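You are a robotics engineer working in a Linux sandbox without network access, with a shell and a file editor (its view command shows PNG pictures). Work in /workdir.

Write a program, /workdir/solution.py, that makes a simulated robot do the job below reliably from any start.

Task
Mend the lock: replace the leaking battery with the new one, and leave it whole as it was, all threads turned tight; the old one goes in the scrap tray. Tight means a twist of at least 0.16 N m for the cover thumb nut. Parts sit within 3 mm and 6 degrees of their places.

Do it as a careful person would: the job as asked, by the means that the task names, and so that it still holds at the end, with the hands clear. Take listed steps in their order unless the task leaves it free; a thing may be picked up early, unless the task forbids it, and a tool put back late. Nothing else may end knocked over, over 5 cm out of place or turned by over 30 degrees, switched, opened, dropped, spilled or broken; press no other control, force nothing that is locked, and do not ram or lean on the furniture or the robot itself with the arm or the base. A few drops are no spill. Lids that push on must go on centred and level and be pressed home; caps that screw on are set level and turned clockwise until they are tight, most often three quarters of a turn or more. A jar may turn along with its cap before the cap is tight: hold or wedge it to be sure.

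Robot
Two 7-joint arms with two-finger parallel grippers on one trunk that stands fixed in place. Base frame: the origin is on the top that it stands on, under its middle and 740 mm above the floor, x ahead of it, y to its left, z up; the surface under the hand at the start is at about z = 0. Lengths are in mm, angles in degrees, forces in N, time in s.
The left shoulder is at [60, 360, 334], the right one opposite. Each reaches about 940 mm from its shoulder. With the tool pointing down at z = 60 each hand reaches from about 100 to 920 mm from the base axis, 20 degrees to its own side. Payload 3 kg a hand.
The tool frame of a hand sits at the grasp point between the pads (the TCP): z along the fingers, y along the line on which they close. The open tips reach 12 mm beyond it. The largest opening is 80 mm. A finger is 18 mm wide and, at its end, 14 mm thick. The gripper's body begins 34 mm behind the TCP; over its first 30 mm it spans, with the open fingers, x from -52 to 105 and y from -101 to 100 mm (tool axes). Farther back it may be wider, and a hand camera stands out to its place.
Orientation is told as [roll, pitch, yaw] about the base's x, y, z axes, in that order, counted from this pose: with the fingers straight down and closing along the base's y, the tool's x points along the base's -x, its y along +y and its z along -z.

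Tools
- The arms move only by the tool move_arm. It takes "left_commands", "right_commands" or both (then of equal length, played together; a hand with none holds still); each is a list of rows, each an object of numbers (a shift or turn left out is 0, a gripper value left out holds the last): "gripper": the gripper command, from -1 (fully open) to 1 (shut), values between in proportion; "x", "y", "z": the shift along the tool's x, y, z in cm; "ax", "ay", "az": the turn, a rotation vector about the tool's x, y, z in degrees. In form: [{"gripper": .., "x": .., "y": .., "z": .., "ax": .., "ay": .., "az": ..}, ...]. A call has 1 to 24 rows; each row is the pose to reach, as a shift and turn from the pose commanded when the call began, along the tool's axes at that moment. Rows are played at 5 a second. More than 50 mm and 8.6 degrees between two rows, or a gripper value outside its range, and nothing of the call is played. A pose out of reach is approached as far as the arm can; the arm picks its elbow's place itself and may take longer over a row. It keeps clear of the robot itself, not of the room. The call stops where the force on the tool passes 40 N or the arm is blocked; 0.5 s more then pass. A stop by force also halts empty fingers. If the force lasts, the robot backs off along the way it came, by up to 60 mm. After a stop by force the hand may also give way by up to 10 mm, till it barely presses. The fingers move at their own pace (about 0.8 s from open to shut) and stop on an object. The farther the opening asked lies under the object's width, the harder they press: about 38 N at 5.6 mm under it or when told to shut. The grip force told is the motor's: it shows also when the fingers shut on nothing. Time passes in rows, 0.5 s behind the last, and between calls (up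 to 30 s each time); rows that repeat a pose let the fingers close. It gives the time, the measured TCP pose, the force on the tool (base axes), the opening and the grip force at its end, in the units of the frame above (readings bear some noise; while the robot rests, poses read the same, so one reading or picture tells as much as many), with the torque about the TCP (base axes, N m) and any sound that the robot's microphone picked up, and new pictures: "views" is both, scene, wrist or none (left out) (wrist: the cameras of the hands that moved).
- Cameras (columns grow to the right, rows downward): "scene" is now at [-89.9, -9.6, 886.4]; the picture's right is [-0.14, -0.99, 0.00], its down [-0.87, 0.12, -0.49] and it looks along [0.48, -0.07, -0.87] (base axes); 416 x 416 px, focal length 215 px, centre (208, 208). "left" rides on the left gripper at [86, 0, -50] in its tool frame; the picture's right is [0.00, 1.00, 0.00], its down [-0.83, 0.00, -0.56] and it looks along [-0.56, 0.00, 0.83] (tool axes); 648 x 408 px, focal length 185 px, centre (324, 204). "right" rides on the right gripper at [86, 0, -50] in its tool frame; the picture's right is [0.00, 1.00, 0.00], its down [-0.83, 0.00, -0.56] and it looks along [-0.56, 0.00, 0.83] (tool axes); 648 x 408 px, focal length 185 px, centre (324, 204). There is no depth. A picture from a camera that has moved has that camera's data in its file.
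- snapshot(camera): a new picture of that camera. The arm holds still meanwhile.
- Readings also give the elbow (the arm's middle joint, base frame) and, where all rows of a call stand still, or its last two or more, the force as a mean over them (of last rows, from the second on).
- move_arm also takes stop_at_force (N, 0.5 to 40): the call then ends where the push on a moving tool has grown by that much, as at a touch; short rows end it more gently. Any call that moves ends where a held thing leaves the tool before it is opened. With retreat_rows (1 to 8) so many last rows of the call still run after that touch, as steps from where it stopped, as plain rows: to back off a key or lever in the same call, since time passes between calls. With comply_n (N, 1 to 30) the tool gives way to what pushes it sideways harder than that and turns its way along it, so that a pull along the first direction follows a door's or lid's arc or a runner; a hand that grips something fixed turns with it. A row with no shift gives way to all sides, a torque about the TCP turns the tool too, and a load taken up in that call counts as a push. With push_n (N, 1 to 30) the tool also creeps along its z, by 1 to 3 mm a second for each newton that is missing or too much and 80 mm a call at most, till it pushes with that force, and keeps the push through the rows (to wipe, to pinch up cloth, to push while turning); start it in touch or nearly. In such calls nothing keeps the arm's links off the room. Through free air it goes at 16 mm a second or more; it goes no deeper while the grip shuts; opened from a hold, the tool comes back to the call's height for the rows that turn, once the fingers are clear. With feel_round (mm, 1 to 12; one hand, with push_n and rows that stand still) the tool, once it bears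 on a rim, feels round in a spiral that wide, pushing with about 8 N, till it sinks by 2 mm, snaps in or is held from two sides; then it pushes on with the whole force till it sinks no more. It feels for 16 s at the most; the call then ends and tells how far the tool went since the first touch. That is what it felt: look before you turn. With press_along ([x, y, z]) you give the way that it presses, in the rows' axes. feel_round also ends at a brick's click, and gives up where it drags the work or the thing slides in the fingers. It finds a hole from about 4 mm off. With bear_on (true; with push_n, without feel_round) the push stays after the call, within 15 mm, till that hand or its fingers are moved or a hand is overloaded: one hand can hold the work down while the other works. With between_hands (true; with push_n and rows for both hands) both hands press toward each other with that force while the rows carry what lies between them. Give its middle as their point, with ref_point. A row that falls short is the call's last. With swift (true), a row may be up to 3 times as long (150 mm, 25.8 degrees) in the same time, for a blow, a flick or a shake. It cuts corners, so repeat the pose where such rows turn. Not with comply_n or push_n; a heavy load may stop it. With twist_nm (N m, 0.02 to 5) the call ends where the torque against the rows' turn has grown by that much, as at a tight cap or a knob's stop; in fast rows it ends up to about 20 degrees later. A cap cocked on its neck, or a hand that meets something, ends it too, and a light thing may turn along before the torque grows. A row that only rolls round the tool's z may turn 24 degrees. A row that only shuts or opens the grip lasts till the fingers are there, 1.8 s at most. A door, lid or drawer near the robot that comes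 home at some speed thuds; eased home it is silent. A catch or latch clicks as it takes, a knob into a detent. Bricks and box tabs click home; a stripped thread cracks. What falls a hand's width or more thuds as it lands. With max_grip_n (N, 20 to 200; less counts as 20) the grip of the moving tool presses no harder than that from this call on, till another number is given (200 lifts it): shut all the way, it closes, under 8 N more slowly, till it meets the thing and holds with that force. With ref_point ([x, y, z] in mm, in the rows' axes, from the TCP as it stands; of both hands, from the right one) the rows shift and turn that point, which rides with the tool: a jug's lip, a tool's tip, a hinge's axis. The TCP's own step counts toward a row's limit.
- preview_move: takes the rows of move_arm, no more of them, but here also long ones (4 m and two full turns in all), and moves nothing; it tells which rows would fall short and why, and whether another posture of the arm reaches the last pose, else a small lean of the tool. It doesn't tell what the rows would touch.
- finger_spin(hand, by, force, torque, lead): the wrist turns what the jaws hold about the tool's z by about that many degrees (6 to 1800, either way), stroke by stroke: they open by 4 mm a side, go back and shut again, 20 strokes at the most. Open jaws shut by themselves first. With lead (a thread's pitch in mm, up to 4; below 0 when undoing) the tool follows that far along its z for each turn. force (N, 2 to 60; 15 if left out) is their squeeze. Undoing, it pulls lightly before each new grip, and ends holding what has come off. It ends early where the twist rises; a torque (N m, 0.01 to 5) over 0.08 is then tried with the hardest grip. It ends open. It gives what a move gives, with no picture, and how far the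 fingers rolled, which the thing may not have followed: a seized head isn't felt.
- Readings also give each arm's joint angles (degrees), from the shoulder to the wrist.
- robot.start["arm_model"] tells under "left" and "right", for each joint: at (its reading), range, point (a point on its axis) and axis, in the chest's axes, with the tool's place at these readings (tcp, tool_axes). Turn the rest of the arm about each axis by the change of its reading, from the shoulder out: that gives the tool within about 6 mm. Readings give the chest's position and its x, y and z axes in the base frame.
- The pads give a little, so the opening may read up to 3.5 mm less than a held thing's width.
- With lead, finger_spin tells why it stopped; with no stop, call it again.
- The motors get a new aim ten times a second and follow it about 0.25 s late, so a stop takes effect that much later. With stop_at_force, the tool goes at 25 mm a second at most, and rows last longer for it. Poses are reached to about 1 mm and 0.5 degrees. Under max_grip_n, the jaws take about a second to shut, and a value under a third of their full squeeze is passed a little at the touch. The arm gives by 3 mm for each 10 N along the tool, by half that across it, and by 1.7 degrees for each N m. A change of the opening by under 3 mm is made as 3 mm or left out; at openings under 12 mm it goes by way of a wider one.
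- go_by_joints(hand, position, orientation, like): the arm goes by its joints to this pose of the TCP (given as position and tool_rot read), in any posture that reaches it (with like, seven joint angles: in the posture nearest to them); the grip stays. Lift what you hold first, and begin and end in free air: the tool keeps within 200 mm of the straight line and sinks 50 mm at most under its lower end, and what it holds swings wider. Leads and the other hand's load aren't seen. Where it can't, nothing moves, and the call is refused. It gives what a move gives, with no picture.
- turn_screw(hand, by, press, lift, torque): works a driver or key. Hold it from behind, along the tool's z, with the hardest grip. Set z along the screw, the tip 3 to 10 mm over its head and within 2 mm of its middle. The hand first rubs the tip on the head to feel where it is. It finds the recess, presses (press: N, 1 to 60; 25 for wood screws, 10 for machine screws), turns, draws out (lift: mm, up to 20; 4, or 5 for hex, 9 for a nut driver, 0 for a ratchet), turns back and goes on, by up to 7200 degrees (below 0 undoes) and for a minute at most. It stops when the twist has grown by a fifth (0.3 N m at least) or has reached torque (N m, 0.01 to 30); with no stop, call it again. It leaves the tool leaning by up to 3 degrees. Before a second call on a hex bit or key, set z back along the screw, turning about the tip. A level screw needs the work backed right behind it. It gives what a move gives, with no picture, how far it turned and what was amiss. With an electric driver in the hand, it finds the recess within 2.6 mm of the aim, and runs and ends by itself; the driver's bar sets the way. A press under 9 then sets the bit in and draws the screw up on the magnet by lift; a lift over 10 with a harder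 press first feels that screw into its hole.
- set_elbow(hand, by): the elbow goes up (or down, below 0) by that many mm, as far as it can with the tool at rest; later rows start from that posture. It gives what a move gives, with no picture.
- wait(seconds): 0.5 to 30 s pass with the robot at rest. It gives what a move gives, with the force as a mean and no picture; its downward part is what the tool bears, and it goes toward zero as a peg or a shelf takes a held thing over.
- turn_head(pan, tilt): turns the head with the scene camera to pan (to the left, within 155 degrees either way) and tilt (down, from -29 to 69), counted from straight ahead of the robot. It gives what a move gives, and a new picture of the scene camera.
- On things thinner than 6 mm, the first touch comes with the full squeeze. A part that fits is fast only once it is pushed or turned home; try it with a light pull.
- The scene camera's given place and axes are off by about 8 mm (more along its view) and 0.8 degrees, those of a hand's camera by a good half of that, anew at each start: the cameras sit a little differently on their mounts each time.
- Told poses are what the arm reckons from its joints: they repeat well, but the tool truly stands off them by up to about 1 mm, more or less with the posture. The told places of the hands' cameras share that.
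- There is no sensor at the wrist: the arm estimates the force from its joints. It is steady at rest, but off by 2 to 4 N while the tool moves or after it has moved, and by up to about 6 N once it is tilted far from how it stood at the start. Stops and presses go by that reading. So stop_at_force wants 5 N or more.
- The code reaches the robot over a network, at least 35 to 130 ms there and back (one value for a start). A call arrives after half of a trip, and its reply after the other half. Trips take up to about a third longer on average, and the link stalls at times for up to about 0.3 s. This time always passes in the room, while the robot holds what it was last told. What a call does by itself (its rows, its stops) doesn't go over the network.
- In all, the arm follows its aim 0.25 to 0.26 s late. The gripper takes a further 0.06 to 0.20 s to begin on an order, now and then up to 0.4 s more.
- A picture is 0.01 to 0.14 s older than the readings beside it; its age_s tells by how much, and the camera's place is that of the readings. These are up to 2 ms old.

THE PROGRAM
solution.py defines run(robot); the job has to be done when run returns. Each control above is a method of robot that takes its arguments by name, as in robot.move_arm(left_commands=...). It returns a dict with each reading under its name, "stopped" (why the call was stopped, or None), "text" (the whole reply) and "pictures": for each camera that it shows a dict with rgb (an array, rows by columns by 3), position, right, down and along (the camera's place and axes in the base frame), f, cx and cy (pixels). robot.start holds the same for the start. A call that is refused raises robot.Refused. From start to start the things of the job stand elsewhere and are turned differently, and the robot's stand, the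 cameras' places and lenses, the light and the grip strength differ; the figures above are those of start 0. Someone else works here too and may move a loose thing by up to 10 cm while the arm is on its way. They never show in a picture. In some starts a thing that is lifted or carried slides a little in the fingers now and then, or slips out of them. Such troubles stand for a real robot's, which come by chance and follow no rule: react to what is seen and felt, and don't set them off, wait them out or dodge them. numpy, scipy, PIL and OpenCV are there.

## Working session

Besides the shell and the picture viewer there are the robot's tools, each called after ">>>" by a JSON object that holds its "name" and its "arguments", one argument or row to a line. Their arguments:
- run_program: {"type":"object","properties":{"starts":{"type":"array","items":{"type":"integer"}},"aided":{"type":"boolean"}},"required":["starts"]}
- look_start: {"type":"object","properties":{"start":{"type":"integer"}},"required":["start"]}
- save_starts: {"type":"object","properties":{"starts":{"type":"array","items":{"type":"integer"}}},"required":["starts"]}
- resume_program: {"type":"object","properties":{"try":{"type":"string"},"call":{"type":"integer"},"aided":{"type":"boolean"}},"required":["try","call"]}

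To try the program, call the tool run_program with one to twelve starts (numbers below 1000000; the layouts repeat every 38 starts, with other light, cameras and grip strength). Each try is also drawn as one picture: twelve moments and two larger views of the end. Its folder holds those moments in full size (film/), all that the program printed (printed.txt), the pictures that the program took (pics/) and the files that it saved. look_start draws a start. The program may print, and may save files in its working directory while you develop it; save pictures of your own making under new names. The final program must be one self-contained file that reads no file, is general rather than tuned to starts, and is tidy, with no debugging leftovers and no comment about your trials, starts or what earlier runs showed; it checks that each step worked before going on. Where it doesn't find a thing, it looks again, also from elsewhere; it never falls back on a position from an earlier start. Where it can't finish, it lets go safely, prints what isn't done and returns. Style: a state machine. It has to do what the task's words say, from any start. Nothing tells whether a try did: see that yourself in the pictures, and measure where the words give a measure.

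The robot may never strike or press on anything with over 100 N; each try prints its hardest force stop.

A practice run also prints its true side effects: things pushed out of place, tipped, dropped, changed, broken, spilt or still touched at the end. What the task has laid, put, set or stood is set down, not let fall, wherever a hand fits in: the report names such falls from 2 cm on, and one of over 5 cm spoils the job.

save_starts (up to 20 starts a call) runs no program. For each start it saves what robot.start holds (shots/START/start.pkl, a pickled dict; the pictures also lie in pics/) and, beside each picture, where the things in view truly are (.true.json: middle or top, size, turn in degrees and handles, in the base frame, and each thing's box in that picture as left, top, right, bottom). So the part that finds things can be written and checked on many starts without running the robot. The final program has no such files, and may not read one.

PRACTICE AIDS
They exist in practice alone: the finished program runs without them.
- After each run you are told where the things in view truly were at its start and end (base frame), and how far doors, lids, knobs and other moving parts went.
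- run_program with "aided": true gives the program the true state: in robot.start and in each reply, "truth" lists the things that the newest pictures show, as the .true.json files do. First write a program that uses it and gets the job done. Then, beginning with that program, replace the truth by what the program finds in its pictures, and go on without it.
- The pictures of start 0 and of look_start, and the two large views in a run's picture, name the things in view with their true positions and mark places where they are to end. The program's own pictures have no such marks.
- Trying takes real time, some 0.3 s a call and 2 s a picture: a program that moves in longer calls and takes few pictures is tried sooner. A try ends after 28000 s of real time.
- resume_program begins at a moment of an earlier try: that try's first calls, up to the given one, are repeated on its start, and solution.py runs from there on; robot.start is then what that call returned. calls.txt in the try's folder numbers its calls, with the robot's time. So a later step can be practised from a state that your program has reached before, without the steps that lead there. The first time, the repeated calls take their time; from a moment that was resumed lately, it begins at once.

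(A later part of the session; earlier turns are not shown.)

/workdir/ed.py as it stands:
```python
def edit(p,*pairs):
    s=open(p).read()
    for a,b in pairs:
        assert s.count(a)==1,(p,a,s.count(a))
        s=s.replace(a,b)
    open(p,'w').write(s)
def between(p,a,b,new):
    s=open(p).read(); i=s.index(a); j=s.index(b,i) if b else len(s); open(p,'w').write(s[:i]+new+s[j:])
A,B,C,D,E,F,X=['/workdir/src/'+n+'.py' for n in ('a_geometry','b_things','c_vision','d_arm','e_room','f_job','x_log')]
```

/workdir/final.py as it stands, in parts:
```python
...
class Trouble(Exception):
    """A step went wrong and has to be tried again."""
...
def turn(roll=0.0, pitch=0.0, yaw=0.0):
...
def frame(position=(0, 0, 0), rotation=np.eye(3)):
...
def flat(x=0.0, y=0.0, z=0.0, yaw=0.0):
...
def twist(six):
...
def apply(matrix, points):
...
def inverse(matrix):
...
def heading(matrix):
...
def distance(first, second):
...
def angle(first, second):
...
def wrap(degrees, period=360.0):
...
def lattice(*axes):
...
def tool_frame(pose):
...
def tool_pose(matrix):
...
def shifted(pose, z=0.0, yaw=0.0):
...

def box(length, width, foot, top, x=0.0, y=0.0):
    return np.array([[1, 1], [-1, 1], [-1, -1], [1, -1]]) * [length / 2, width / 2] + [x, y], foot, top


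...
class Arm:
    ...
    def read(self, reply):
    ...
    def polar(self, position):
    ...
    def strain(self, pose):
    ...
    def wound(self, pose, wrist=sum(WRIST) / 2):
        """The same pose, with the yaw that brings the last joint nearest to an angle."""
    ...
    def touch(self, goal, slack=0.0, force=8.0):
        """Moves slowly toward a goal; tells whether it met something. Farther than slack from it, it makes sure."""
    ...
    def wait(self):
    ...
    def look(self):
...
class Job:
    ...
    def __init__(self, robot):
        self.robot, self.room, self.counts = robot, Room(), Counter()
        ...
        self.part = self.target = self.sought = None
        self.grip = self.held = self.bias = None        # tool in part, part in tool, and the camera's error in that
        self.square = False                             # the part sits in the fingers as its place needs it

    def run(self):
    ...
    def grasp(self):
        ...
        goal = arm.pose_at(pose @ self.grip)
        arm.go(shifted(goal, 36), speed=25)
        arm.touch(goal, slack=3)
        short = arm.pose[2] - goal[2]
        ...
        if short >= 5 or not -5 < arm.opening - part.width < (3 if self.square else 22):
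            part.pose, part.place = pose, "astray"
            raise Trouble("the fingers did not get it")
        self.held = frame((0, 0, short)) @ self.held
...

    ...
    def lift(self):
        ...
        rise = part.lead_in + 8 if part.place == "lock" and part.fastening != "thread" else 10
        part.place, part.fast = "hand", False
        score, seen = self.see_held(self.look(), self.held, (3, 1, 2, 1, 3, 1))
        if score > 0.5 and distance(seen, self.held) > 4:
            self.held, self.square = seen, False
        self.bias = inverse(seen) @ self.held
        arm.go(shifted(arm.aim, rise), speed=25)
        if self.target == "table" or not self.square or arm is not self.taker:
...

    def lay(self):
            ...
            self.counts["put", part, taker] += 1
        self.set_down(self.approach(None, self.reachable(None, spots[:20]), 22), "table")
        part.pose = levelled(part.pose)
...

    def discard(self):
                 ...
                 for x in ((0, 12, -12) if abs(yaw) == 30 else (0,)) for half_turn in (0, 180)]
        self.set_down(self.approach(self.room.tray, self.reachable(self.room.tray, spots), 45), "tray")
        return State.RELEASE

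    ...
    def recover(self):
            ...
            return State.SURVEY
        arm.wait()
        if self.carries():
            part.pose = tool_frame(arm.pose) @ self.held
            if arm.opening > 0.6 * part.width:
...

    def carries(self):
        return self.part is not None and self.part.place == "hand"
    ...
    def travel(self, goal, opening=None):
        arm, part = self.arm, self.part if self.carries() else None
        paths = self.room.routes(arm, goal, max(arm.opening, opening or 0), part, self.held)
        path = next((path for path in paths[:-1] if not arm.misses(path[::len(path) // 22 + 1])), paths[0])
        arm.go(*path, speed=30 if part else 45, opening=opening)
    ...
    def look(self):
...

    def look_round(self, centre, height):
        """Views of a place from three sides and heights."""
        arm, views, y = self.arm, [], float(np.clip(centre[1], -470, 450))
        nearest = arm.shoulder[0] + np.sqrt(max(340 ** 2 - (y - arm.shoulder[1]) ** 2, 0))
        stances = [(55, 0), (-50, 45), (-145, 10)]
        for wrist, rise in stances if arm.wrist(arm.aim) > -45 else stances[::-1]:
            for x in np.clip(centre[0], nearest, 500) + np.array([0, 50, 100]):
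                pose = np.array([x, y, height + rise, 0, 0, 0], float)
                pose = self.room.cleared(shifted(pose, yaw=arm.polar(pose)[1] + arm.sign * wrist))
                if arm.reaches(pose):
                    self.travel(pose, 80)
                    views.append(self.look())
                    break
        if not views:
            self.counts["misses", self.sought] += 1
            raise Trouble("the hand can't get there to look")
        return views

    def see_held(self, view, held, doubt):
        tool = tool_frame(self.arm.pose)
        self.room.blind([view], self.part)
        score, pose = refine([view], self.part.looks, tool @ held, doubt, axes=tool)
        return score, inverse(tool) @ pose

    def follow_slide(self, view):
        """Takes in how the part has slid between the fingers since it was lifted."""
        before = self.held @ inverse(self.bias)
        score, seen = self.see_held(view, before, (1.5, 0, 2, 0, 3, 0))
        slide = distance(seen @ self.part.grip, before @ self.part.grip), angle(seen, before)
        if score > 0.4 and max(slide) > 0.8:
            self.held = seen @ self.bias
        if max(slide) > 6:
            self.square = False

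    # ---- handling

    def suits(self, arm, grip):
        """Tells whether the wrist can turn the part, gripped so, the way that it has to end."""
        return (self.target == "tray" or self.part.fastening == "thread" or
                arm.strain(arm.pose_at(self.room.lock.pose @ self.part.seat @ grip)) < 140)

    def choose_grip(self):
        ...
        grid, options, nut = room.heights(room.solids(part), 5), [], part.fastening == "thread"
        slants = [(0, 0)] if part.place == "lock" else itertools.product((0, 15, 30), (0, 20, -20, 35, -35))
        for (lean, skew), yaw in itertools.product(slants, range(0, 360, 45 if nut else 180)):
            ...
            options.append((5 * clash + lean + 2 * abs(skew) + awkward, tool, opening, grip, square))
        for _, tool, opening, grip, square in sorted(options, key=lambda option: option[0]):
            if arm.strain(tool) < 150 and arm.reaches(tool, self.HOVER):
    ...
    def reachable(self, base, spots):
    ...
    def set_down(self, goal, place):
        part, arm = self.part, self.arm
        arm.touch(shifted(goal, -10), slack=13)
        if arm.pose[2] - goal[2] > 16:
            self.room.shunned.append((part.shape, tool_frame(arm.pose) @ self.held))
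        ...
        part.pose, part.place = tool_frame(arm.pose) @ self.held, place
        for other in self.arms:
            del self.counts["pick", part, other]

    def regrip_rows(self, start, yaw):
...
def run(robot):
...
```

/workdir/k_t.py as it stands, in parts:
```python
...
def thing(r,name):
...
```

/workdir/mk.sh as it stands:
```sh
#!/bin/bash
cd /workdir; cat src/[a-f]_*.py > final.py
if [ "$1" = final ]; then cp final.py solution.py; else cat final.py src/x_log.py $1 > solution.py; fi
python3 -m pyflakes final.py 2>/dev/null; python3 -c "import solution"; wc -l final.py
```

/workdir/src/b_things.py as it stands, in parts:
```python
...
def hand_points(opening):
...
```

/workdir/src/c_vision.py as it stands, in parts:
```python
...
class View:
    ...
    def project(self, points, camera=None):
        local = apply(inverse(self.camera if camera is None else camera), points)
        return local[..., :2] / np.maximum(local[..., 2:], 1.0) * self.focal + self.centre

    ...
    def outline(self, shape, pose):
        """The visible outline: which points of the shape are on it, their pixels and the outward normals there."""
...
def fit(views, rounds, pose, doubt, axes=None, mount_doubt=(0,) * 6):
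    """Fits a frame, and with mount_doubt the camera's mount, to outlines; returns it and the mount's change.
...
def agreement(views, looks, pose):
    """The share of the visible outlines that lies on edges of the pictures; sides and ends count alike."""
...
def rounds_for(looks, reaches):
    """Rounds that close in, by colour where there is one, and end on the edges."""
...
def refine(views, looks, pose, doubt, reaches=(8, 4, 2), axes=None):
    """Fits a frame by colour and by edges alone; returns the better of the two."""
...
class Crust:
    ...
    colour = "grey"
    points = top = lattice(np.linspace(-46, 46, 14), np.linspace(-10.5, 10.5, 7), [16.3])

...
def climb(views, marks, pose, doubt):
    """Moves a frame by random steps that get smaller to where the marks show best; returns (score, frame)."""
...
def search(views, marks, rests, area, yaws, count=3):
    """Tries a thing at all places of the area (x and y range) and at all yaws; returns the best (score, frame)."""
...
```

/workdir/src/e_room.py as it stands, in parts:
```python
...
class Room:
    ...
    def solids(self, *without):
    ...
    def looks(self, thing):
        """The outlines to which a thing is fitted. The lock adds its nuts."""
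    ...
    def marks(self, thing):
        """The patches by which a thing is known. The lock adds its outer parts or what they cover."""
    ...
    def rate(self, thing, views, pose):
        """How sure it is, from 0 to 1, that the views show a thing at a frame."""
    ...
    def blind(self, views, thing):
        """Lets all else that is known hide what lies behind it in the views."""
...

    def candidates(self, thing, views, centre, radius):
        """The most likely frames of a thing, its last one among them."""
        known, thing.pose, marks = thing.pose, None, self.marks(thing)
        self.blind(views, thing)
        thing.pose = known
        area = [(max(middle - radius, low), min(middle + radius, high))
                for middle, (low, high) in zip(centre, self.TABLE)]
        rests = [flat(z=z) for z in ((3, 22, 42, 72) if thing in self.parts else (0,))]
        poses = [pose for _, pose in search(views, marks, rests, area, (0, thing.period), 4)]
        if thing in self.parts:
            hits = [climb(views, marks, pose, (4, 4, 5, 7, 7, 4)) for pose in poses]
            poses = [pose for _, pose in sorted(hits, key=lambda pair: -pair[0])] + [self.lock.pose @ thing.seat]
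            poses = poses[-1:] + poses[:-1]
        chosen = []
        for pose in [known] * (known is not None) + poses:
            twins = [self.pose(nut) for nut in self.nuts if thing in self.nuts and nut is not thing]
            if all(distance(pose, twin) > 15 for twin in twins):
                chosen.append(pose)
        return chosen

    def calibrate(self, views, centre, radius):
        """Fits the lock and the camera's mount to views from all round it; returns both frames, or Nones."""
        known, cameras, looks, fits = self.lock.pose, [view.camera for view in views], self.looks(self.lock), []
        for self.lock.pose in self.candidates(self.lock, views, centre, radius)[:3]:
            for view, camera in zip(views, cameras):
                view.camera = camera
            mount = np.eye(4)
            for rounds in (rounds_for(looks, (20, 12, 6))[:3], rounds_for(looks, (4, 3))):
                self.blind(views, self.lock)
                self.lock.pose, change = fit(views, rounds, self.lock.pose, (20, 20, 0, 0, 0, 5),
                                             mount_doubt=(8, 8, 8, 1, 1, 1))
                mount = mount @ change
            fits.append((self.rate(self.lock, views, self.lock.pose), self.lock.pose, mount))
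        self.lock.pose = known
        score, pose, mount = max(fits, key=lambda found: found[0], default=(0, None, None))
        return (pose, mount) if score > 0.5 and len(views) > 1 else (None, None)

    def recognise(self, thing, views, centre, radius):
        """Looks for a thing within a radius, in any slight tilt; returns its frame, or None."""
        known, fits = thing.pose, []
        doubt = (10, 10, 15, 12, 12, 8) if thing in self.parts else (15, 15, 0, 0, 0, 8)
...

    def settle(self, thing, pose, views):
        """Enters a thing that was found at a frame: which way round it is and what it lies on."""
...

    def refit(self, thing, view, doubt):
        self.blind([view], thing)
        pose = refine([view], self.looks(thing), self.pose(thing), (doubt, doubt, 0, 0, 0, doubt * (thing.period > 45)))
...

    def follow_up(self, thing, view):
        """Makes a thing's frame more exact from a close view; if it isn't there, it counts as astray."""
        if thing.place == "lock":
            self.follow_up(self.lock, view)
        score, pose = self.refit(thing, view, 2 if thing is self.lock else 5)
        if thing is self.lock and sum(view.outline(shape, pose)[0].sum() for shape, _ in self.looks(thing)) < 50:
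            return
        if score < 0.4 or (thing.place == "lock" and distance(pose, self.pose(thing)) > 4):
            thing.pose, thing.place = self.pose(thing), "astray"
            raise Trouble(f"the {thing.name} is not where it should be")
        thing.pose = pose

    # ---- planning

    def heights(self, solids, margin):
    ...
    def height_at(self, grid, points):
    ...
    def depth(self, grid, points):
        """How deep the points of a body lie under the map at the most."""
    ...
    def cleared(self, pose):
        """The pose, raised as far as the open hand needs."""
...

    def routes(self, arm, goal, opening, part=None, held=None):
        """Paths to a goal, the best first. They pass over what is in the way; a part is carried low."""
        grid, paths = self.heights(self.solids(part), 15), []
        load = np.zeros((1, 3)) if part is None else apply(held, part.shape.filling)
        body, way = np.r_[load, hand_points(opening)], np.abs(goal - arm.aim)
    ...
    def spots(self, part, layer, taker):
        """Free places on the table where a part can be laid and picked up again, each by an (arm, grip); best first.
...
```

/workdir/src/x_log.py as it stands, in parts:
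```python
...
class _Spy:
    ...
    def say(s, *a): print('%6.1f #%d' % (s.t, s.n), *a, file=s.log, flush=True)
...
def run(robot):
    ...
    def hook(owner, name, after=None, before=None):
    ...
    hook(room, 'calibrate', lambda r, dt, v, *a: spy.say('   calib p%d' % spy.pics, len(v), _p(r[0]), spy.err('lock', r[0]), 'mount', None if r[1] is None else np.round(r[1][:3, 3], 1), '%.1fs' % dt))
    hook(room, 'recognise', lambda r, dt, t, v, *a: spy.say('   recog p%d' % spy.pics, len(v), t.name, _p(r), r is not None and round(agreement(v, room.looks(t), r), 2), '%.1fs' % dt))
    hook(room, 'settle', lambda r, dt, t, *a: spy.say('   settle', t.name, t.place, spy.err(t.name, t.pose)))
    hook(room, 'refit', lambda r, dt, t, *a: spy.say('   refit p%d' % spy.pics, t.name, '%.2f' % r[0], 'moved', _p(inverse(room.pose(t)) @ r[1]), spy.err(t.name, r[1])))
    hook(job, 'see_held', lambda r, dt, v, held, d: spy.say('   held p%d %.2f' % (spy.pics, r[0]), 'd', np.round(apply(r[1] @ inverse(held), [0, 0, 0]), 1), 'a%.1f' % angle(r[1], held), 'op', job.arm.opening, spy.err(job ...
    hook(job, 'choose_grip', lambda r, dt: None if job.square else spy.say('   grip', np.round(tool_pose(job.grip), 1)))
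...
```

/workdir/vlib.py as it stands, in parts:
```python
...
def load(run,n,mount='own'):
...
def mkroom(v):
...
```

```bash
cd /workdir && python3 - <<'E'
exec(open('ed.py').read())
edit(A,("def box(",'''def backed(pose, length):
    return np.r_[apply(tool_frame(pose), [0, 0, -length]), pose[3:]]


def box('''))
edit(C,("lattice(np.linspace(-46, 46, 14), np.linspace(-10.5, 10.5, 7), [16.3])","lattice(np.linspace(-45, 45, 12), (-10, -6, 0, 6, 10), [16.3])"),
 ("""        local = apply(inverse(self.camera if camera is None else camera), points)
""","""        back = inverse(self.camera if camera is None else camera)
        local = apply(back, np.reshape(points, (-1, 3))).reshape(np.shape(points))
"""))
between(E,"    def candidates","    def settle",'''    def candidates(self, thing, views, centre, radius):
        """The likely frames of a thing: its last one, a part's seat, and the best within a radius."""
        known, thing.pose, marks = thing.pose, None, self.marks(thing)
        self.blind(views, thing)
        thing.pose = known
        area = [(max(middle - radius, low), min(middle + radius, high))
                for middle, (low, high) in zip(centre, self.TABLE)]
        rests = [flat(z=z) for z in ((3, 22, 42, 72) if thing in self.parts else (0,))]
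        poses = [pose for _, pose in search(views, marks, rests, area, (0, thing.period), 4)]
        if thing in self.parts:
            hits = sorted((climb(views, marks, pose, (4, 4, 5, 7, 7, 4)) for pose in poses), key=lambda hit: -hit[0])
            poses = [self.lock.pose @ thing.seat] + [pose for _, pose in hits]
        twins = [self.pose(nut) for nut in self.nuts if thing in self.nuts and nut is not thing]
        return [pose for pose in [known] + poses
                if pose is not None and all(distance(pose, twin) > 15 for twin in twins)]

    def best(self, thing, known, fits):
        """Of (score, frame, ...) the best, or Nones. A thing has rather not turned end for end."""
        def merit(found):
            return found[0] - 0.1 * (known is not None and abs(wrap(heading(found[1]) - heading(known))) > 90)

        thing.pose, found = known, max(fits, key=merit, default=(0, None, None))
        return found[1:] if found[0] > 0.5 else (None, None)

    def calibrate(self, views, centre, radius):
        """Fits the lock and the camera's mount to views from all round it; returns both frames, or Nones."""
        lock, known, cameras, fits = self.lock, self.lock.pose, [view.camera for view in views], []
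        for lock.pose in self.candidates(lock, views, centre, radius)[:3 * (len(views) > 1)]:
            for view, camera in zip(views, cameras):
                view.camera = camera
            mount = np.eye(4)
            for rounds in (rounds_for(self.looks(lock), (20, 12, 6))[:3], rounds_for(self.looks(lock), (4, 3))):
                self.blind(views, lock)
                lock.pose, change = fit(views, rounds, lock.pose, (20, 20, 0, 0, 0, 5), mount_doubt=(8, 8, 8, 1, 1, 1))
                mount = mount @ change
            fits.append((self.rate(lock, views, lock.pose), lock.pose, mount))
        return self.best(lock, known, fits)

    def recognise(self, thing, views, centre, radius):
        """Looks for a thing within a radius, in any slight tilt; returns its frame, or None."""
        known, fits = thing.pose, []
        doubt = (10, 10, 15, 12, 12, 8) if thing in self.parts else (15, 15, 0, 0, 0, 8)
        for thing.pose in self.candidates(thing, views, centre, radius)[:7]:
            for reaches in ((12, 8), (4, 2)):
                self.blind(views, thing)
                thing.pose = refine(views, self.looks(thing), thing.pose, doubt, reaches)
            fits.append((self.rate(thing, views, thing.pose), thing.pose))
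        return self.best(thing, known, fits)[0]

''')
between(E,"    def follow_up","    # ---- planning",'''    def follow_up(self, thing, view):
        """Makes the frames of a thing and of what it is in more exact from a close view, or finds them astray."""
        base = {"lock": self.lock, "tray": self.tray}.get(thing.place)
        for each in (base, thing)[base is None:]:
            score, pose = self.refit(each, view)
            if each is self.lock and sum(view.outline(shape, pose)[0].sum() for shape, _ in self.looks(each)) < 50:
                continue
            if score < 0.4 or (each.place == "lock" and distance(pose, self.pose(each)) > 4):
                thing.pose = self.pose(thing)
                thing.place = each.place = "astray"
                raise Trouble(f"the {each.name} is not where it should be")
            each.pose = pose

''')
edit(E,("def refit(self, thing, view, doubt):\n","def refit(self, thing, view):\n        doubt = 2 if thing is self.lock else 5\n"),
 ("def routes(self, arm, goal, opening, part=None, held=None):","def routes(self, arm, goal, opening, part, held, sag):"),
 ("else apply(held, part.shape.filling)","else apply(held, part.shape.filling) + [0, 0, sag]"))
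edit(F,("        self.grip = self.held = self.bias = None        # tool in part, part in tool, and the camera's error in that\n",
"""        self.grip = self.held = None                    # the tool's frame in the part, and the part's in the tool
        self.sight = None                               # what see_held gave before the lift
        self.sag = 0.0                                  # how far the part may hang lower than reckoned
"""),
 ("arm.go(shifted(goal, 36), speed=25)","arm.go(backed(goal, 36), speed=25)"),
 ("""            part.pose, part.place = pose, "astray"
            raise Trouble("the fingers did not get it")""","""            self.miss("the fingers did not get it")"""),
 ("""        part.place, part.fast = "hand", False
        score, seen = self.see_held(self.look(), self.held, (3, 1, 2, 1, 3, 1))
        if score > 0.5 and distance(seen, self.held) > 4:
            self.held, self.square = seen, False
        self.bias = inverse(seen) @ self.held
""","""        score, slide = self.sight = self.see_held(self.look())
        if score < 0.4 and self.counts["missed", part] < 2:
            self.miss("it is not between the fingers as it should be")
        if score >= 0.4 and np.abs(slide).max() > 4:
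            self.held, self.sight, self.square = twist(slide) @ self.held, (score, 0 * slide), False
        part.place, part.fast, self.sag = "hand", False, 0.1 * part.shape.high[:2].max()
"""),
 ("self.reachable(None, spots[:20]), 22)","self.reachable(None, spots[:20]), 20 + self.sag)"),
 ("self.reachable(self.room.tray, spots), 45)","self.reachable(self.room.tray, spots), 40 + self.sag)"),
 ("""        arm.wait()
        if self.carries():""","""        arm.wait()
        self.room.lock.place = "astray"
        if self.carries():"""),
 ("part, self.held)\n        path = next","part, self.held, self.sag)\n        path = next"),
 ("    def carries(self):",'''    def miss(self, words):
        self.counts["missed", self.part] += 1
        self.part.pose, self.part.place = self.room.pose(self.part), "astray"
        raise Trouble(words)

    def carries(self):'''),
 ("""        arm.touch(shifted(goal, -10), slack=13)
        if arm.pose[2] - goal[2] > 16:""","""        for force in (8, 18):
            if arm.pose[2] - goal[2] > 4:
                arm.touch(shifted(goal, -10), slack=13, force=force)
        if arm.pose[2] - goal[2] > 12 + self.sag / 2:"""),
 ("""        for other in self.arms:
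            del self.counts["pick", part, other]
""","""        for key in [("missed", part)] + [("pick", part, other) for other in self.arms]:
            del self.counts[key]
"""))
between(F,"    def look_round","    # ---- handling",'''    def look_round(self, centre, height):
        """Views of a place from three sides, heights and standpoints."""
        arm, views = self.arm, []
        stances = [(55, 0, -60), (-50, 45, 0), (-145, 10, 60)]
        for wrist, rise, aside in stances if arm.wrist(arm.aim) > -45 else stances[::-1]:
            y = np.clip(centre[1], -420, 400) + aside * arm.sign
            nearest = arm.shoulder[0] + np.sqrt(max(335 ** 2 - (y - arm.shoulder[1]) ** 2, 0))
            for x in np.clip(centre[0], nearest, 500) + np.array([0, 50, 100]):
                pose = np.array([x, y, height + rise, 0, 0, 0], float)
                pose = self.room.cleared(shifted(pose, yaw=arm.polar(pose)[1] + arm.sign * wrist))
                if arm.reaches(pose):
                    self.travel(pose, 80)
                    views.append(self.look())
                    break
        if not views:
            self.counts["misses", self.sought] += 1
            raise Trouble("the hand can't get there to look")
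        return views

    def see_held(self, view):
        """How sure it is that the part is between the fingers, and how it has shifted and swung there."""
        part, tool, fits = self.part, tool_frame(self.arm.pose), []
        self.room.blind([view], part)
        for swing in (0, 8, -8):
            start = tool @ frame(rotation=turn(pitch=swing)) @ self.held
            pose = refine([view], part.looks, start, (4, 1, 3, 1, 4, 1), (12, 6, 3), tool)
            fits.append((self.room.rate(part, [view], pose), inverse(tool) @ pose @ inverse(self.held)))
        score, change = max(fits, key=lambda pair: pair[0] - 0.01 * angle(pair[1], np.eye(4)))
        return score, np.r_[change[:3, 3], Rotation.from_matrix(change[:3, :3]).as_rotvec(degrees=True)] * [1, 0, 1, 0, 1, 0]

    def follow_slide(self, view):
        """Takes in how the part has slid between the fingers since it was lifted."""
        (score, slide), (first_score, bias) = self.see_held(view), self.sight
        size = np.abs(slide - bias).max()
        if score < min(0.4, 0.6 * first_score) or size > 12:
            self.sag, self.square = 0.6 * self.part.shape.high[:2].max(), False
        elif min(score, first_score) >= 0.4 and size > 1.2:
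            self.held, self.square = twist(slide - bias) @ self.held, self.square and size < 5

''')
between(F,"        slants = [(0, 0)]","        for _, tool, opening, grip",'''        slants = [(0, 0, 1)] if part.place == "lock" else itertools.product((0, 15, 30), (0, 20, -20, 35, -35), (1, 0))
        chance = np.random.default_rng(self.counts["picks", part, self.target])
        for (lean, skew, roll), yaw in itertools.product(slants, range(0, 360, 45 if nut else 180)):
            plain = tool_pose(pose @ flat(yaw=yaw) @ part.grip)
            tool = arm.wound(plain * [1, 1, 1, roll, 1, 1] + [0, 0, 0.11 * lean, 0, lean, skew])
            opening = min(part.opening + 0.6 * abs(skew) + 0.6 * abs(plain[3] - tool[3]), 80)
            grip = flat(z=0.11 * lean, yaw=0 if nut else yaw) @ part.grip @ frame(rotation=turn(pitch=lean))
            square = lean == skew == 0 and part.place != "loose" and self.suits(arm, grip)
            clash = max(room.depth(grid, apply(tool_frame(tool), hand_points(round(opening)))), 0)
            cost = 5 * clash + lean + abs(skew) * (1.5 + part.shape.high[0] / 50) + abs(plain[3] - tool[3])
            cost += 0.05 * arm.strain(tool) + 8 * (yaw and not nut) + 12 * (not square)
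            options.append((cost + 15 * self.counts["missed", part] * chance.random(), tool, opening, grip, square))
''')
edit(X,("hook(job, 'see_held', lambda r, dt, v, held, d: spy.say('   held p%d %.2f' % (spy.pics, r[0]), 'd', np.round(apply(r[1] @ inverse(held), [0, 0, 0]), 1), 'a%.1f' % angle(r[1], held), 'op'","hook(job, 'see_held', lambda r, dt, v: spy.say('   held p%d %.2f' % (spy.pics, r[0]), 'd %.1f %.1f a%.1f' % tuple(r[1][[0, 2, 4]]), 'op'"),
("round(agreement(v, room.looks(t), r), 2)","round(room.rate(t, v, r), 2)"),("thing.name, '%.2f' % r[0]" if 0 else "t.name, '%.2f' % r[0], 'moved'","t.name, '%.2f/%.2f' % room.last, 'moved'"))
E
./mk.sh; cat > t3.py <<'E'
exec(open('vlib.py').read())
import re
class Fake: start=pickle.load(open('shots/0/start.pkl','rb'))
def go(run):
    out=[]
    for l in open(f'runs/{run}/log.txt'):
        m=re.search(r'(refit|held) p(\d+) ?([a-z ]*)',l)
        if not m: continue
        n=int(m[2]); v=load(run,n); r=mkroom(v); t0=time.time()
        if m[1]=='refit':
            th=r.by[m[3].strip()]; s,P=r.refit(th,v); out.append(f'{n} {th.name[:9]} %.2f/%.2f'%r.last)
        else:
            j=Job(Fake); j.room=r; j.part=r.by[v.d['part']]; j.arm=j.arms[0]; j.arm.pose=v.d['arm'][0]; j.held=v.d['held']
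            s,sl=j.see_held(v); out.append(f'{n} H {j.part.name[:9]} %.2f (%.1f %.1f %.1f)'%(s,*sl[[0,2,4]]))
        if n>(66 if run[-1]=='0' else 48 if run[-1]=='7' else 65): break
    return run+': '+' | '.join(out)
from multiprocessing import Pool
for l in Pool(2).map(go,['018_start0','018_start7','018_start14'],1): print(l)
v=load('018_start7',29); r=mkroom(v); p=r.cover; g=r.heights(r.solids(p),5)
for roll in (0,1):
  for yaw in (0,180):
    t=tool_pose(p.pose@flat(yaw=yaw)@p.grip)*[1,1,1,roll,1,1]; pts=apply(tool_frame(t),hand_points(74)); d=r.height_at(g,pts)-pts[:,2]; print(np.round(t),d.max(),np.round(pts[d.argmax()]))
E
OMP_NUM_THREADS=1 OPENBLAS_NUM_THREADS=1 python3 t3.py
```

```text
1375 final.py
018_start0: 8 lock 0.81/0.76 | 8 lever 0.87/0.50 | 9 H lever 0.91 (-1.6 1.3 1.0) | 10 H lever 0.85 (1.2 0.1 0.1) | 11 lever 0.91/0.68 | 12 lock 0.75/0.80 | 12 thumb tur 1.00/1.00 | 13 H thumb tur 0.86 (2.1 -0.8 -0.7) | 14 H thumb tur 0.94 (0.2 0.7 -0.8) | 15 thumb tur 0.96/1.00 | 16 lock 0.96/0.73 | 16 far nut 0.85/0.71 | 17 H far nut 0.87 (-2.7 1.0 -4.6) | 18 H far nut 0.86 (-1.8 -0.7 -0.0) | 19 far nut 1.00/0.84 | 20 lock 0.92/0.92 | 20 near nut 0.97/0.89 | 21 H near nut 0.80 (-0.8 -0.3 0.6) | 22 H near nut 0.79 (-1.4 -0.4 0.5) | 23 near nut 1.00/0.86 | 24 lock 1.00/0.76 | 24 cover 0.93/0.76 | 25 H cover 1.00 (0.3 0.0 0.0) | 26 H cover 0.99 (-0.1 0.1 0.1) | 27 cover 0.99/0.67 | 28 lock 1.00/0.72 | 28 clamp 1.00/0.72 | 29 H clamp 0.95 (0.8 -0.4 0.2) | 30 H clamp 0.95 (0.5 0.1 0.6) | 31 clamp 1.00/0.95 | 32 lock 1.00/0.94 | 32 old batte 0.81/0.45 | 33 H old batte 0.71 (-1.0 -0.1 -0.6) | 34 scrap tra 0.77/1.00 | 34 H old batte 0.74 (-0.5 0.0 -1.1) | 35 old batte 0.89/0.51 | 60 new batte 0.70/0.91 | 61 H new batte 0.93 (3.7 4.3 0.2) | 62 H new batte 0.93 (4.0 4.7 0.3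) | 63 new batte 0.93/0.92 | 64 new batte 1.00/0.90 | 65 H new batte 0.99 (0.0 0.6 -0.0) | 66 lock 0.86/0.89 | 66 H new batte 0.20 (0.3 -0.8 0.5) | 67 H new batte 0.00 (-0.1 3.6 -0.0)
018_start7: 8 lock 0.91/0.83 | 8 lever 0.89/0.47 | 9 H lever 0.94 (-0.7 0.3 0.4) | 10 H lever 0.90 (0.3 0.1 0.2) | 11 lever 0.90/0.77 | 12 lock 0.87/0.93 | 12 thumb tur 1.00/1.00 | 13 H thumb tur 0.86 (0.6 -0.6 -0.9) | 14 H thumb tur 0.93 (1.1 -0.6 1.6) | 15 thumb tur 0.98/1.00 | 16 lock 0.84/0.85 | 16 far nut 0.98/0.77 | 17 H far nut 0.86 (0.1 0.0 0.4) | 18 H far nut 0.79 (0.6 0.4 0.5) | 19 far nut 1.00/0.88 | 20 lock 0.92/0.90 | 20 near nut 1.00/0.83 | 21 H near nut 0.91 (0.1 -0.0 -0.1) | 22 H near nut 0.96 (0.7 -0.1 0.1) | 23 near nut 1.00/0.84 | 24 lock 1.00/0.93 | 24 cover 1.00/0.91 | 25 H cover 0.98 (0.3 0.0 -0.1) | 29 cover 0.98/0.98 | 30 H cover 0.25 (1.4 3.9 16.0) | 31 H cover 0.99 (-9.3 6.9 3.5) | 32 cover 0.98/1.00 | 33 lock 0.97/0.83 | 33 clamp 1.00/0.77 | 34 H clamp 0.93 (0.4 0.3 -0.4) | 35 H clamp 0.97 (0.4 0.7 -0.1) | 36 clamp 1.00/0.96 | 37 lock 1.00/1.00 | 37 old batte 0.63/0.52 | 38 H old batte 0.73 (-1.9 0.1 -0.6) | 39 scrap tra 0.23/0.39 | 40 H old batte 0.75 (-0.5 0.6 -1.0) | 41 old batte 0.73/0.52 | 45 old batte 0.65/0.51 | 46 H old batte 0.03 (-1.7 0.7 -0.3) | 47 scrap tra 0.90/1.00 | 47 H old batte 0.18 (-7.5 0.3 2.3) | 48 old batte 0.23/0.03 | 58 old batte 0.82/-0.22
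018_start14: 38 lock 0.86/0.81 | 38 lever 0.90/0.58 | 39 H lever 0.65 (-1.8 0.3 -0.1) | 40 H lever 0.93 (-2.5 -0.1 -0.1) | 41 lever 0.94/0.68 | 42 lock 0.85/0.88 | 42 thumb tur 1.00/0.93 | 43 H thumb tur 0.93 (1.2 -0.7 0.7) | 44 H thumb tur 0.84 (0.6 -0.2 -1.1) | 45 thumb tur 0.99/1.00 | 46 lock 0.93/0.87 | 46 far nut 0.91/0.91 | 47 H far nut 0.93 (-0.3 0.3 -0.9) | 48 H far nut 0.96 (0.0 0.2 -0.1) | 49 far nut 1.00/0.89 | 50 lock 0.87/0.89 | 50 near nut 0.96/0.78 | 51 H near nut 0.76 (-2.4 -0.9 -0.0) | 52 H near nut 0.74 (-1.4 -1.4 0.8) | 53 near nut 1.00/0.87 | 54 lock 1.00/0.78 | 54 cover 1.00/0.73 | 55 H cover 0.93 (0.2 0.3 -0.2) | 56 H cover 0.97 (0.1 4.0 -0.5) | 57 cover 0.98/0.59 | 58 lock 1.00/0.76 | 58 clamp 1.00/0.69 | 59 H clamp 0.98 (-0.3 0.2 -0.3) | 60 H clamp 1.00 (-0.0 -0.0 0.5) | 61 clamp 1.00/0.94 | 65 lock 0.97/1.00 | 65 old batte 0.37/-0.17 | 78 old batte 0.84/-0.14
[279.  38.  46.   0.   4. -76.] 20.568068125213543 [204.   5.  65.]
[279.  38.  46.  -0.  -4. 104.] 20.568068125213543 [204.   5.  65.]
[279.  38.  46.  17.   4. -76.] 45.166933859975636 [202.   6.  41.]
[279.  38.  46. -17.  -4. 104.] 45.166933859975636 [202.   6.  41.]
```

```bash
cd /workdir && ls && cat mk.sh && cat src/a_geometry.py src/b_things.py
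```

```text
ed.py
final.py
grid.py
k_t.py
kin0.py
lg.sh
mk.sh
mont.py
old
pics
pr.sh
runs
shots
solution.py
src
start0
t.py
t2.py
t3.py
tab.py
topng.py
v
v_leaf.py
v_top.py
vlib.py
#!/bin/bash
cd /workdir; cat src/[a-f]_*.py > final.py
if [ "$1" = final ]; then cp final.py solution.py; else cat final.py src/x_log.py $1 > solution.py; fi
python3 -m pyflakes final.py 2>/dev/null; python3 -c "import solution"; wc -l final.py
"""Replaces the leaking battery of a key-card door lock.

The left arm takes the lock apart (lever, thumb turn, two thumb nuts, cover, clamp, battery) and
builds it up again in the reverse order; the right arm helps where the left cannot reach. Things
are found by fitting their outlines to the pictures. The job is a state machine (class Job) that
moves one part at a time and checks each move. Lengths are in mm, angles in degrees, forces in N.
"""
import itertools
import re
from collections import Counter
from dataclasses import dataclass
from enum import Enum
from functools import lru_cache

import cv2
import numpy as np
from scipy.optimize import least_squares
from scipy.spatial.transform import Rotation

UP = np.array([0.0, 0.0, 1.0])
DOWN = np.diag([-1.0, 1.0, -1.0])


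class Trouble(Exception):
    """A step went wrong and has to be tried again."""


class Stuck(Exception):
    """A step went wrong too often."""


# ---------------------------------------------------------------- geometry
# A frame is a 4 x 4 matrix. A tool pose is [x, y, z, roll, pitch, yaw], the yaw not wrapped.

def turn(roll=0.0, pitch=0.0, yaw=0.0):
    return Rotation.from_euler("xyz", [roll, pitch, yaw], degrees=True).as_matrix()


def frame(position=(0, 0, 0), rotation=np.eye(3)):
    matrix = np.eye(4)
    matrix[:3, :3], matrix[:3, 3] = rotation, position
    return matrix


def flat(x=0.0, y=0.0, z=0.0, yaw=0.0):
    return frame((x, y, z), turn(yaw=yaw))


def twist(six):
    return frame(six[:3], Rotation.from_rotvec(six[3:], degrees=True).as_matrix())


def apply(matrix, points):
    return np.asarray(points, float) @ matrix[:3, :3].T + matrix[:3, 3]


def inverse(matrix):
    return frame(-matrix[:3, :3].T @ matrix[:3, 3], matrix[:3, :3].T)


def heading(matrix):
    return float(np.degrees(np.arctan2(matrix[1, 0], matrix[0, 0])))


def tilt(matrix):
    return float(np.degrees(np.arccos(np.clip(matrix[2, 2], -1, 1))))


def levelled(matrix, z=0.0):
    return flat(*matrix[:2, 3], z, heading(matrix))


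def distance(first, second):
    return float(np.linalg.norm(first[:3, 3] - second[:3, 3]))


def angle(first, second):
    return float(np.degrees(Rotation.from_matrix(first[:3, :3].T @ second[:3, :3]).magnitude()))


def wrap(degrees, period=360.0):
    return (degrees + period / 2) % period - period / 2


def ramp(values, zero, one):
    return np.clip((values - zero) / (one - zero), 0.0, 1.0)


def lattice(*axes):
    return np.stack(np.meshgrid(*axes, indexing="ij"), -1).reshape(-1, len(axes)).astype(float)


def tool_frame(pose):
    return frame(pose[:3], turn(*pose[3:]) @ DOWN)


def tool_pose(matrix):
    angles = Rotation.from_matrix(matrix[:3, :3] @ DOWN).as_euler("xyz", degrees=True)
    return np.r_[matrix[:3, 3], angles]


def shifted(pose, z=0.0, yaw=0.0):
    return pose + np.array([0, 0, z, 0, 0, yaw])


def backed(pose, length):
    return np.r_[apply(tool_frame(pose), [0, 0, -length]), pose[3:]]


def box(length, width, foot, top, x=0.0, y=0.0):
    return np.array([[1, 1], [-1, 1], [-1, -1], [1, -1]]) * [length / 2, width / 2] + [x, y], foot, top


def rounded(length, width, radius, foot, top):
    angles = np.radians(lattice(range(0, 360, 90), (0, 45, 90)).sum(1))
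    middles = box(length - 2 * radius, width - 2 * radius, foot, top)[0].repeat(3, 0)
    return middles + radius * np.c_[np.cos(angles), np.sin(angles)], foot, top


def cylinder(radius, foot, top, x=0.0, y=0.0):
    angles = np.radians(np.arange(0, 360, 22.5))
    return np.c_[x + radius * np.cos(angles), y + radius * np.sin(angles)], foot, top


class Shape:
    """A union of upright convex prisms (outline, foot, top), with points along their edges and filling them."""

    def __init__(self, *prisms):
        self.prisms, self.corners, self.planes, samples = prisms, [], [], []
        for outline, foot, top in prisms:
            low, high = (np.c_[outline, np.full(len(outline), z)] for z in (foot, top))
            along = np.roll(low, -1, 0) - low
            out = np.cross(along, UP) / np.linalg.norm(along, axis=1)[:, None]
            self.corners.append(np.r_[low, high])
            self.planes.append((np.r_[out, [UP, -UP]], np.r_[(out * low).sum(1), top, -foot]))
            for i in range(len(outline)):
                edges = [(high[i], along[i], UP, out[i] if top > foot else -UP, out[i] + UP * (top > foot))]
                if top > foot:
                    edges += [(low[i], along[i], -UP, out[i], out[i] - UP),
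                              (low[i], high[i] - low[i], out[i], out[i - 1], out[i] + out[i - 1])]
                for start, way, face, other, outward in edges:
                    length = np.linalg.norm(way)
                    count = int(np.clip(length / 2, 2, 50))
                    samples += [(start + way * (k + 0.5) / count, way / length, face, other, outward)
                                for k in range(count)]
        self.points, self.tangents, self.faces, self.others, self.outward = np.transpose(samples, (1, 0, 2))
        self.low, self.high = self.points.min(0), self.points.max(0)
        self.filling = np.vstack([lattice(*(np.linspace(low, high, int((high - low) / step) + 2) for low, high, step
                                            in zip(corners.min(0), corners.max(0), (18, 18, 1000))))
                                  for corners in self.corners])

    def placed(self, x, z):
        return Shape(*((outline + [x, 0], foot + z, top + z) for outline, foot, top in self.prisms))

    def hides(self, pose, eye, points):
        """Tells for each point whether this shape stands between it and the eye."""
        back = inverse(pose)
        eye = apply(back, eye)
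        rays = apply(back, points) - eye
        hidden = np.zeros(len(points), bool)
        for normals, offsets in self.planes:
            rates = rays @ normals.T + 1e-9
            crossings = (offsets - 0.3 - normals @ eye) / rates
            enter = np.where(rates < 0, crossings, 0.0).max(1)
            hidden |= enter < np.where(rates > 0, crossings, 1.0).min(1).clip(max=1.0)
        return hidden


# ---------------------------------------------------------------- the things of the job
# The lock's x runs from its battery end to its thumb turn end, its y along the lever, its z up from
# the table. A part has the same axes and its origin in its foot.

# Hue, its spread, and the ramps (from 0 to 1) of saturation and of value, the lit table being white.
COLOURS = {
    "wood": (28, 14, (0.2, 0.45), (0.03, 0.08)),
    "yellow": (47, 7, (0.15, 0.45), (0.08, 0.16)),
    "orange": (27, 8, (0.35, 0.65), (0.15, 0.35)),
    "red": (2, 10, (0.2, 0.45), (0.05, 0.12)),
    "green": (135, 30, (0.25, 0.5), (0.02, 0.05)),
    "blue": (215, 15, (0.25, 0.55), (0.1, 0.25)),
    "grey": (0, 180, (0.55, 0.4), (0.8, 0.62)),
    "black": (0, 180, (-1, 0), (0.3, 0.14)),
}


@dataclass(eq=False)
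class Thing:
    name: str
    shape: Shape
    looks: list                 # (shape, colour): the outlines to go by; no colour is any edge
    period: float = 180.0       # the turn after which it is the same again
    place: str = "astray"       # astray (to be found), table, loose (anywhere else), lock, tray or hand
    pose: np.ndarray = None


@dataclass(eq=False)
class Part(Thing):
    seat: np.ndarray = None     # its frame in the lock
    grip: np.ndarray = None     # the tool's frame in the part
    width: float = 0.0          # between the fingers
    opening: float = 0.0        # of the fingers while they pass it
    lead_in: float = 0.0        # how far over its seat it meets its pins, spindle or brackets
    fastening: str = None       # snap or thread
    fast: bool = False          # it was felt to go home


def make_part(name, prisms, colour, seat, grip, width, opening, lead_in, **more):
    shape = Shape(*prisms)
    more = {"looks": [(shape, colour)], "place": "lock", **more}
    return Part(name, shape, seat=flat(seat[0], 0, seat[1]), grip=tool_frame([0, 0, grip[0], 0, 0, grip[1]]),
                width=width, opening=opening, lead_in=lead_in, **more)


BLOCK = Shape(box(299.5, 109.5, 0, 36))
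BLOCK_TOP = Shape(box(299.5, 109.5, 36, 36))
WORKS = Shape(box(262, 49, 36, 41), box(110, 36, 41, 48, -48), box(56, 36, 41, 50, 70),
              box(24, 24, 41, 60, 26), box(8, 8, 60, 96, 26), box(6, 6, 50, 86, 70),
              *(box(9, 9, 41, 86, x) for x in (-116, 116)), *(box(5, 5, 41, 68, -22.5, y) for y in (-20, 20)))
CIRCUIT = Shape(box(57, 41, 42, 43.6, 76))
COVER = [box(270, 58.3, 0, 36)]
WINDOW = Shape(box(70, 36, 36, 36, -55))
LEVER = [box(18.4, 124, 32, 42, 0, 52.2), cylinder(11.4, 0, 32), box(18, 8, 4, 32, 0, 109)]
BATTERY = [box(104.5, 29.8, 0.8, 16.3)]
LABEL = lattice(np.arange(-42, -13, 1), np.arange(-5, 6, 1), [17])
BATTERY_TOP = Shape(box(104.5, 29.8, 16.3, 16.3))
NUT = [cylinder(12.1, 3.5, 14.3)]
THREAD_TURNS, THREAD_LENGTH = 6, 6.0
TRAY = Shape(box(150, 100, 0, 4), *(box(150, 3, 4, 30, 0, y) for y in (-48.5, 48.5)),
             *(box(3, 100, 4, 30, x) for x in (-73.5, 73.5)))
TRAY_OUTSIDE = Shape(rounded(150.4, 100.3, 10, 6, 28.7))
TRAY_FLOOR = 4.0
BOARD = Shape(cylinder(125, 0, 8))
PAGE = Shape(box(420, 315, 0, 0))
PAGE_REST = frame((0, -8, 132), turn(roll=56))
LEAFLET = Shape(*(box(500, 220 - 20 * k, 0, 30 * k + 30, 0, 10 * k - 10) for k in range(9)))
PILLARS = Shape(cylinder(45, 0, 500), *(cylinder(75, 0, 400, 60, y) for y in (-360, 360)))
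HAND = [box(44, 204, -50, -34), box(64, 208, -110, -50, -3), box(26, 40, -92, -47, -41), box(94, 36, -100, -49, 67)]


def make_parts():
    """The lock's parts in the order in which they come off, and the new battery."""
    return [
        make_part("lever", LEVER, "black", (26, 74), (26, -90), 22.7, 38, 22, period=360, fastening="snap"),
        make_part("thumb turn", [box(12.6, 29.8, 1.4, 21.5)], "red", (70, 74), (15, -90), 12.5, 30, 12,
                  fastening="snap"),
        make_part("far nut", NUT, "yellow", (116, 73), (14, 0), 23.3, 36, 13, period=45, fastening="thread"),
        make_part("near nut", NUT, "yellow", (-116, 73), (14, 0), 23.3, 36, 13, period=45, fastening="thread"),
        make_part("cover", COVER, None, (0, 37), (31, 0), 57.9, 74, 32, period=360,
                  looks=[(WINDOW, "black"), (Shape(*COVER), None)]),
        make_part("clamp", [box(17.8, 49.3, 0.5, 10.2)], "orange", (-22.5, 58), (13.8, 0), 49.3, 64, 11),
        make_part("old battery", BATTERY, None, (-48, 41), (16, 0), 29.5, 44, 8, period=360,
                  looks=[(Shape(*BATTERY), "grey"), (BATTERY_TOP, None)]),
        make_part("new battery", BATTERY, "blue", (-48, 41), (16, 0), 29.5, 44, 8, period=360, place="astray"),
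    ]


def fingers(opening):
    """The open fingers in the tool's frame."""
    return [box(length, width, foot, top, 0, side * (opening + width) / 2) for side in (-1, 1)
            for length, width, foot, top in ((19, 14, -8, 12), (20, 26, -20, -8), (24, 44, -34, -20))]


@lru_cache
def hand_points(opening):
    return Shape(*HAND, *fingers(opening)).filling
```

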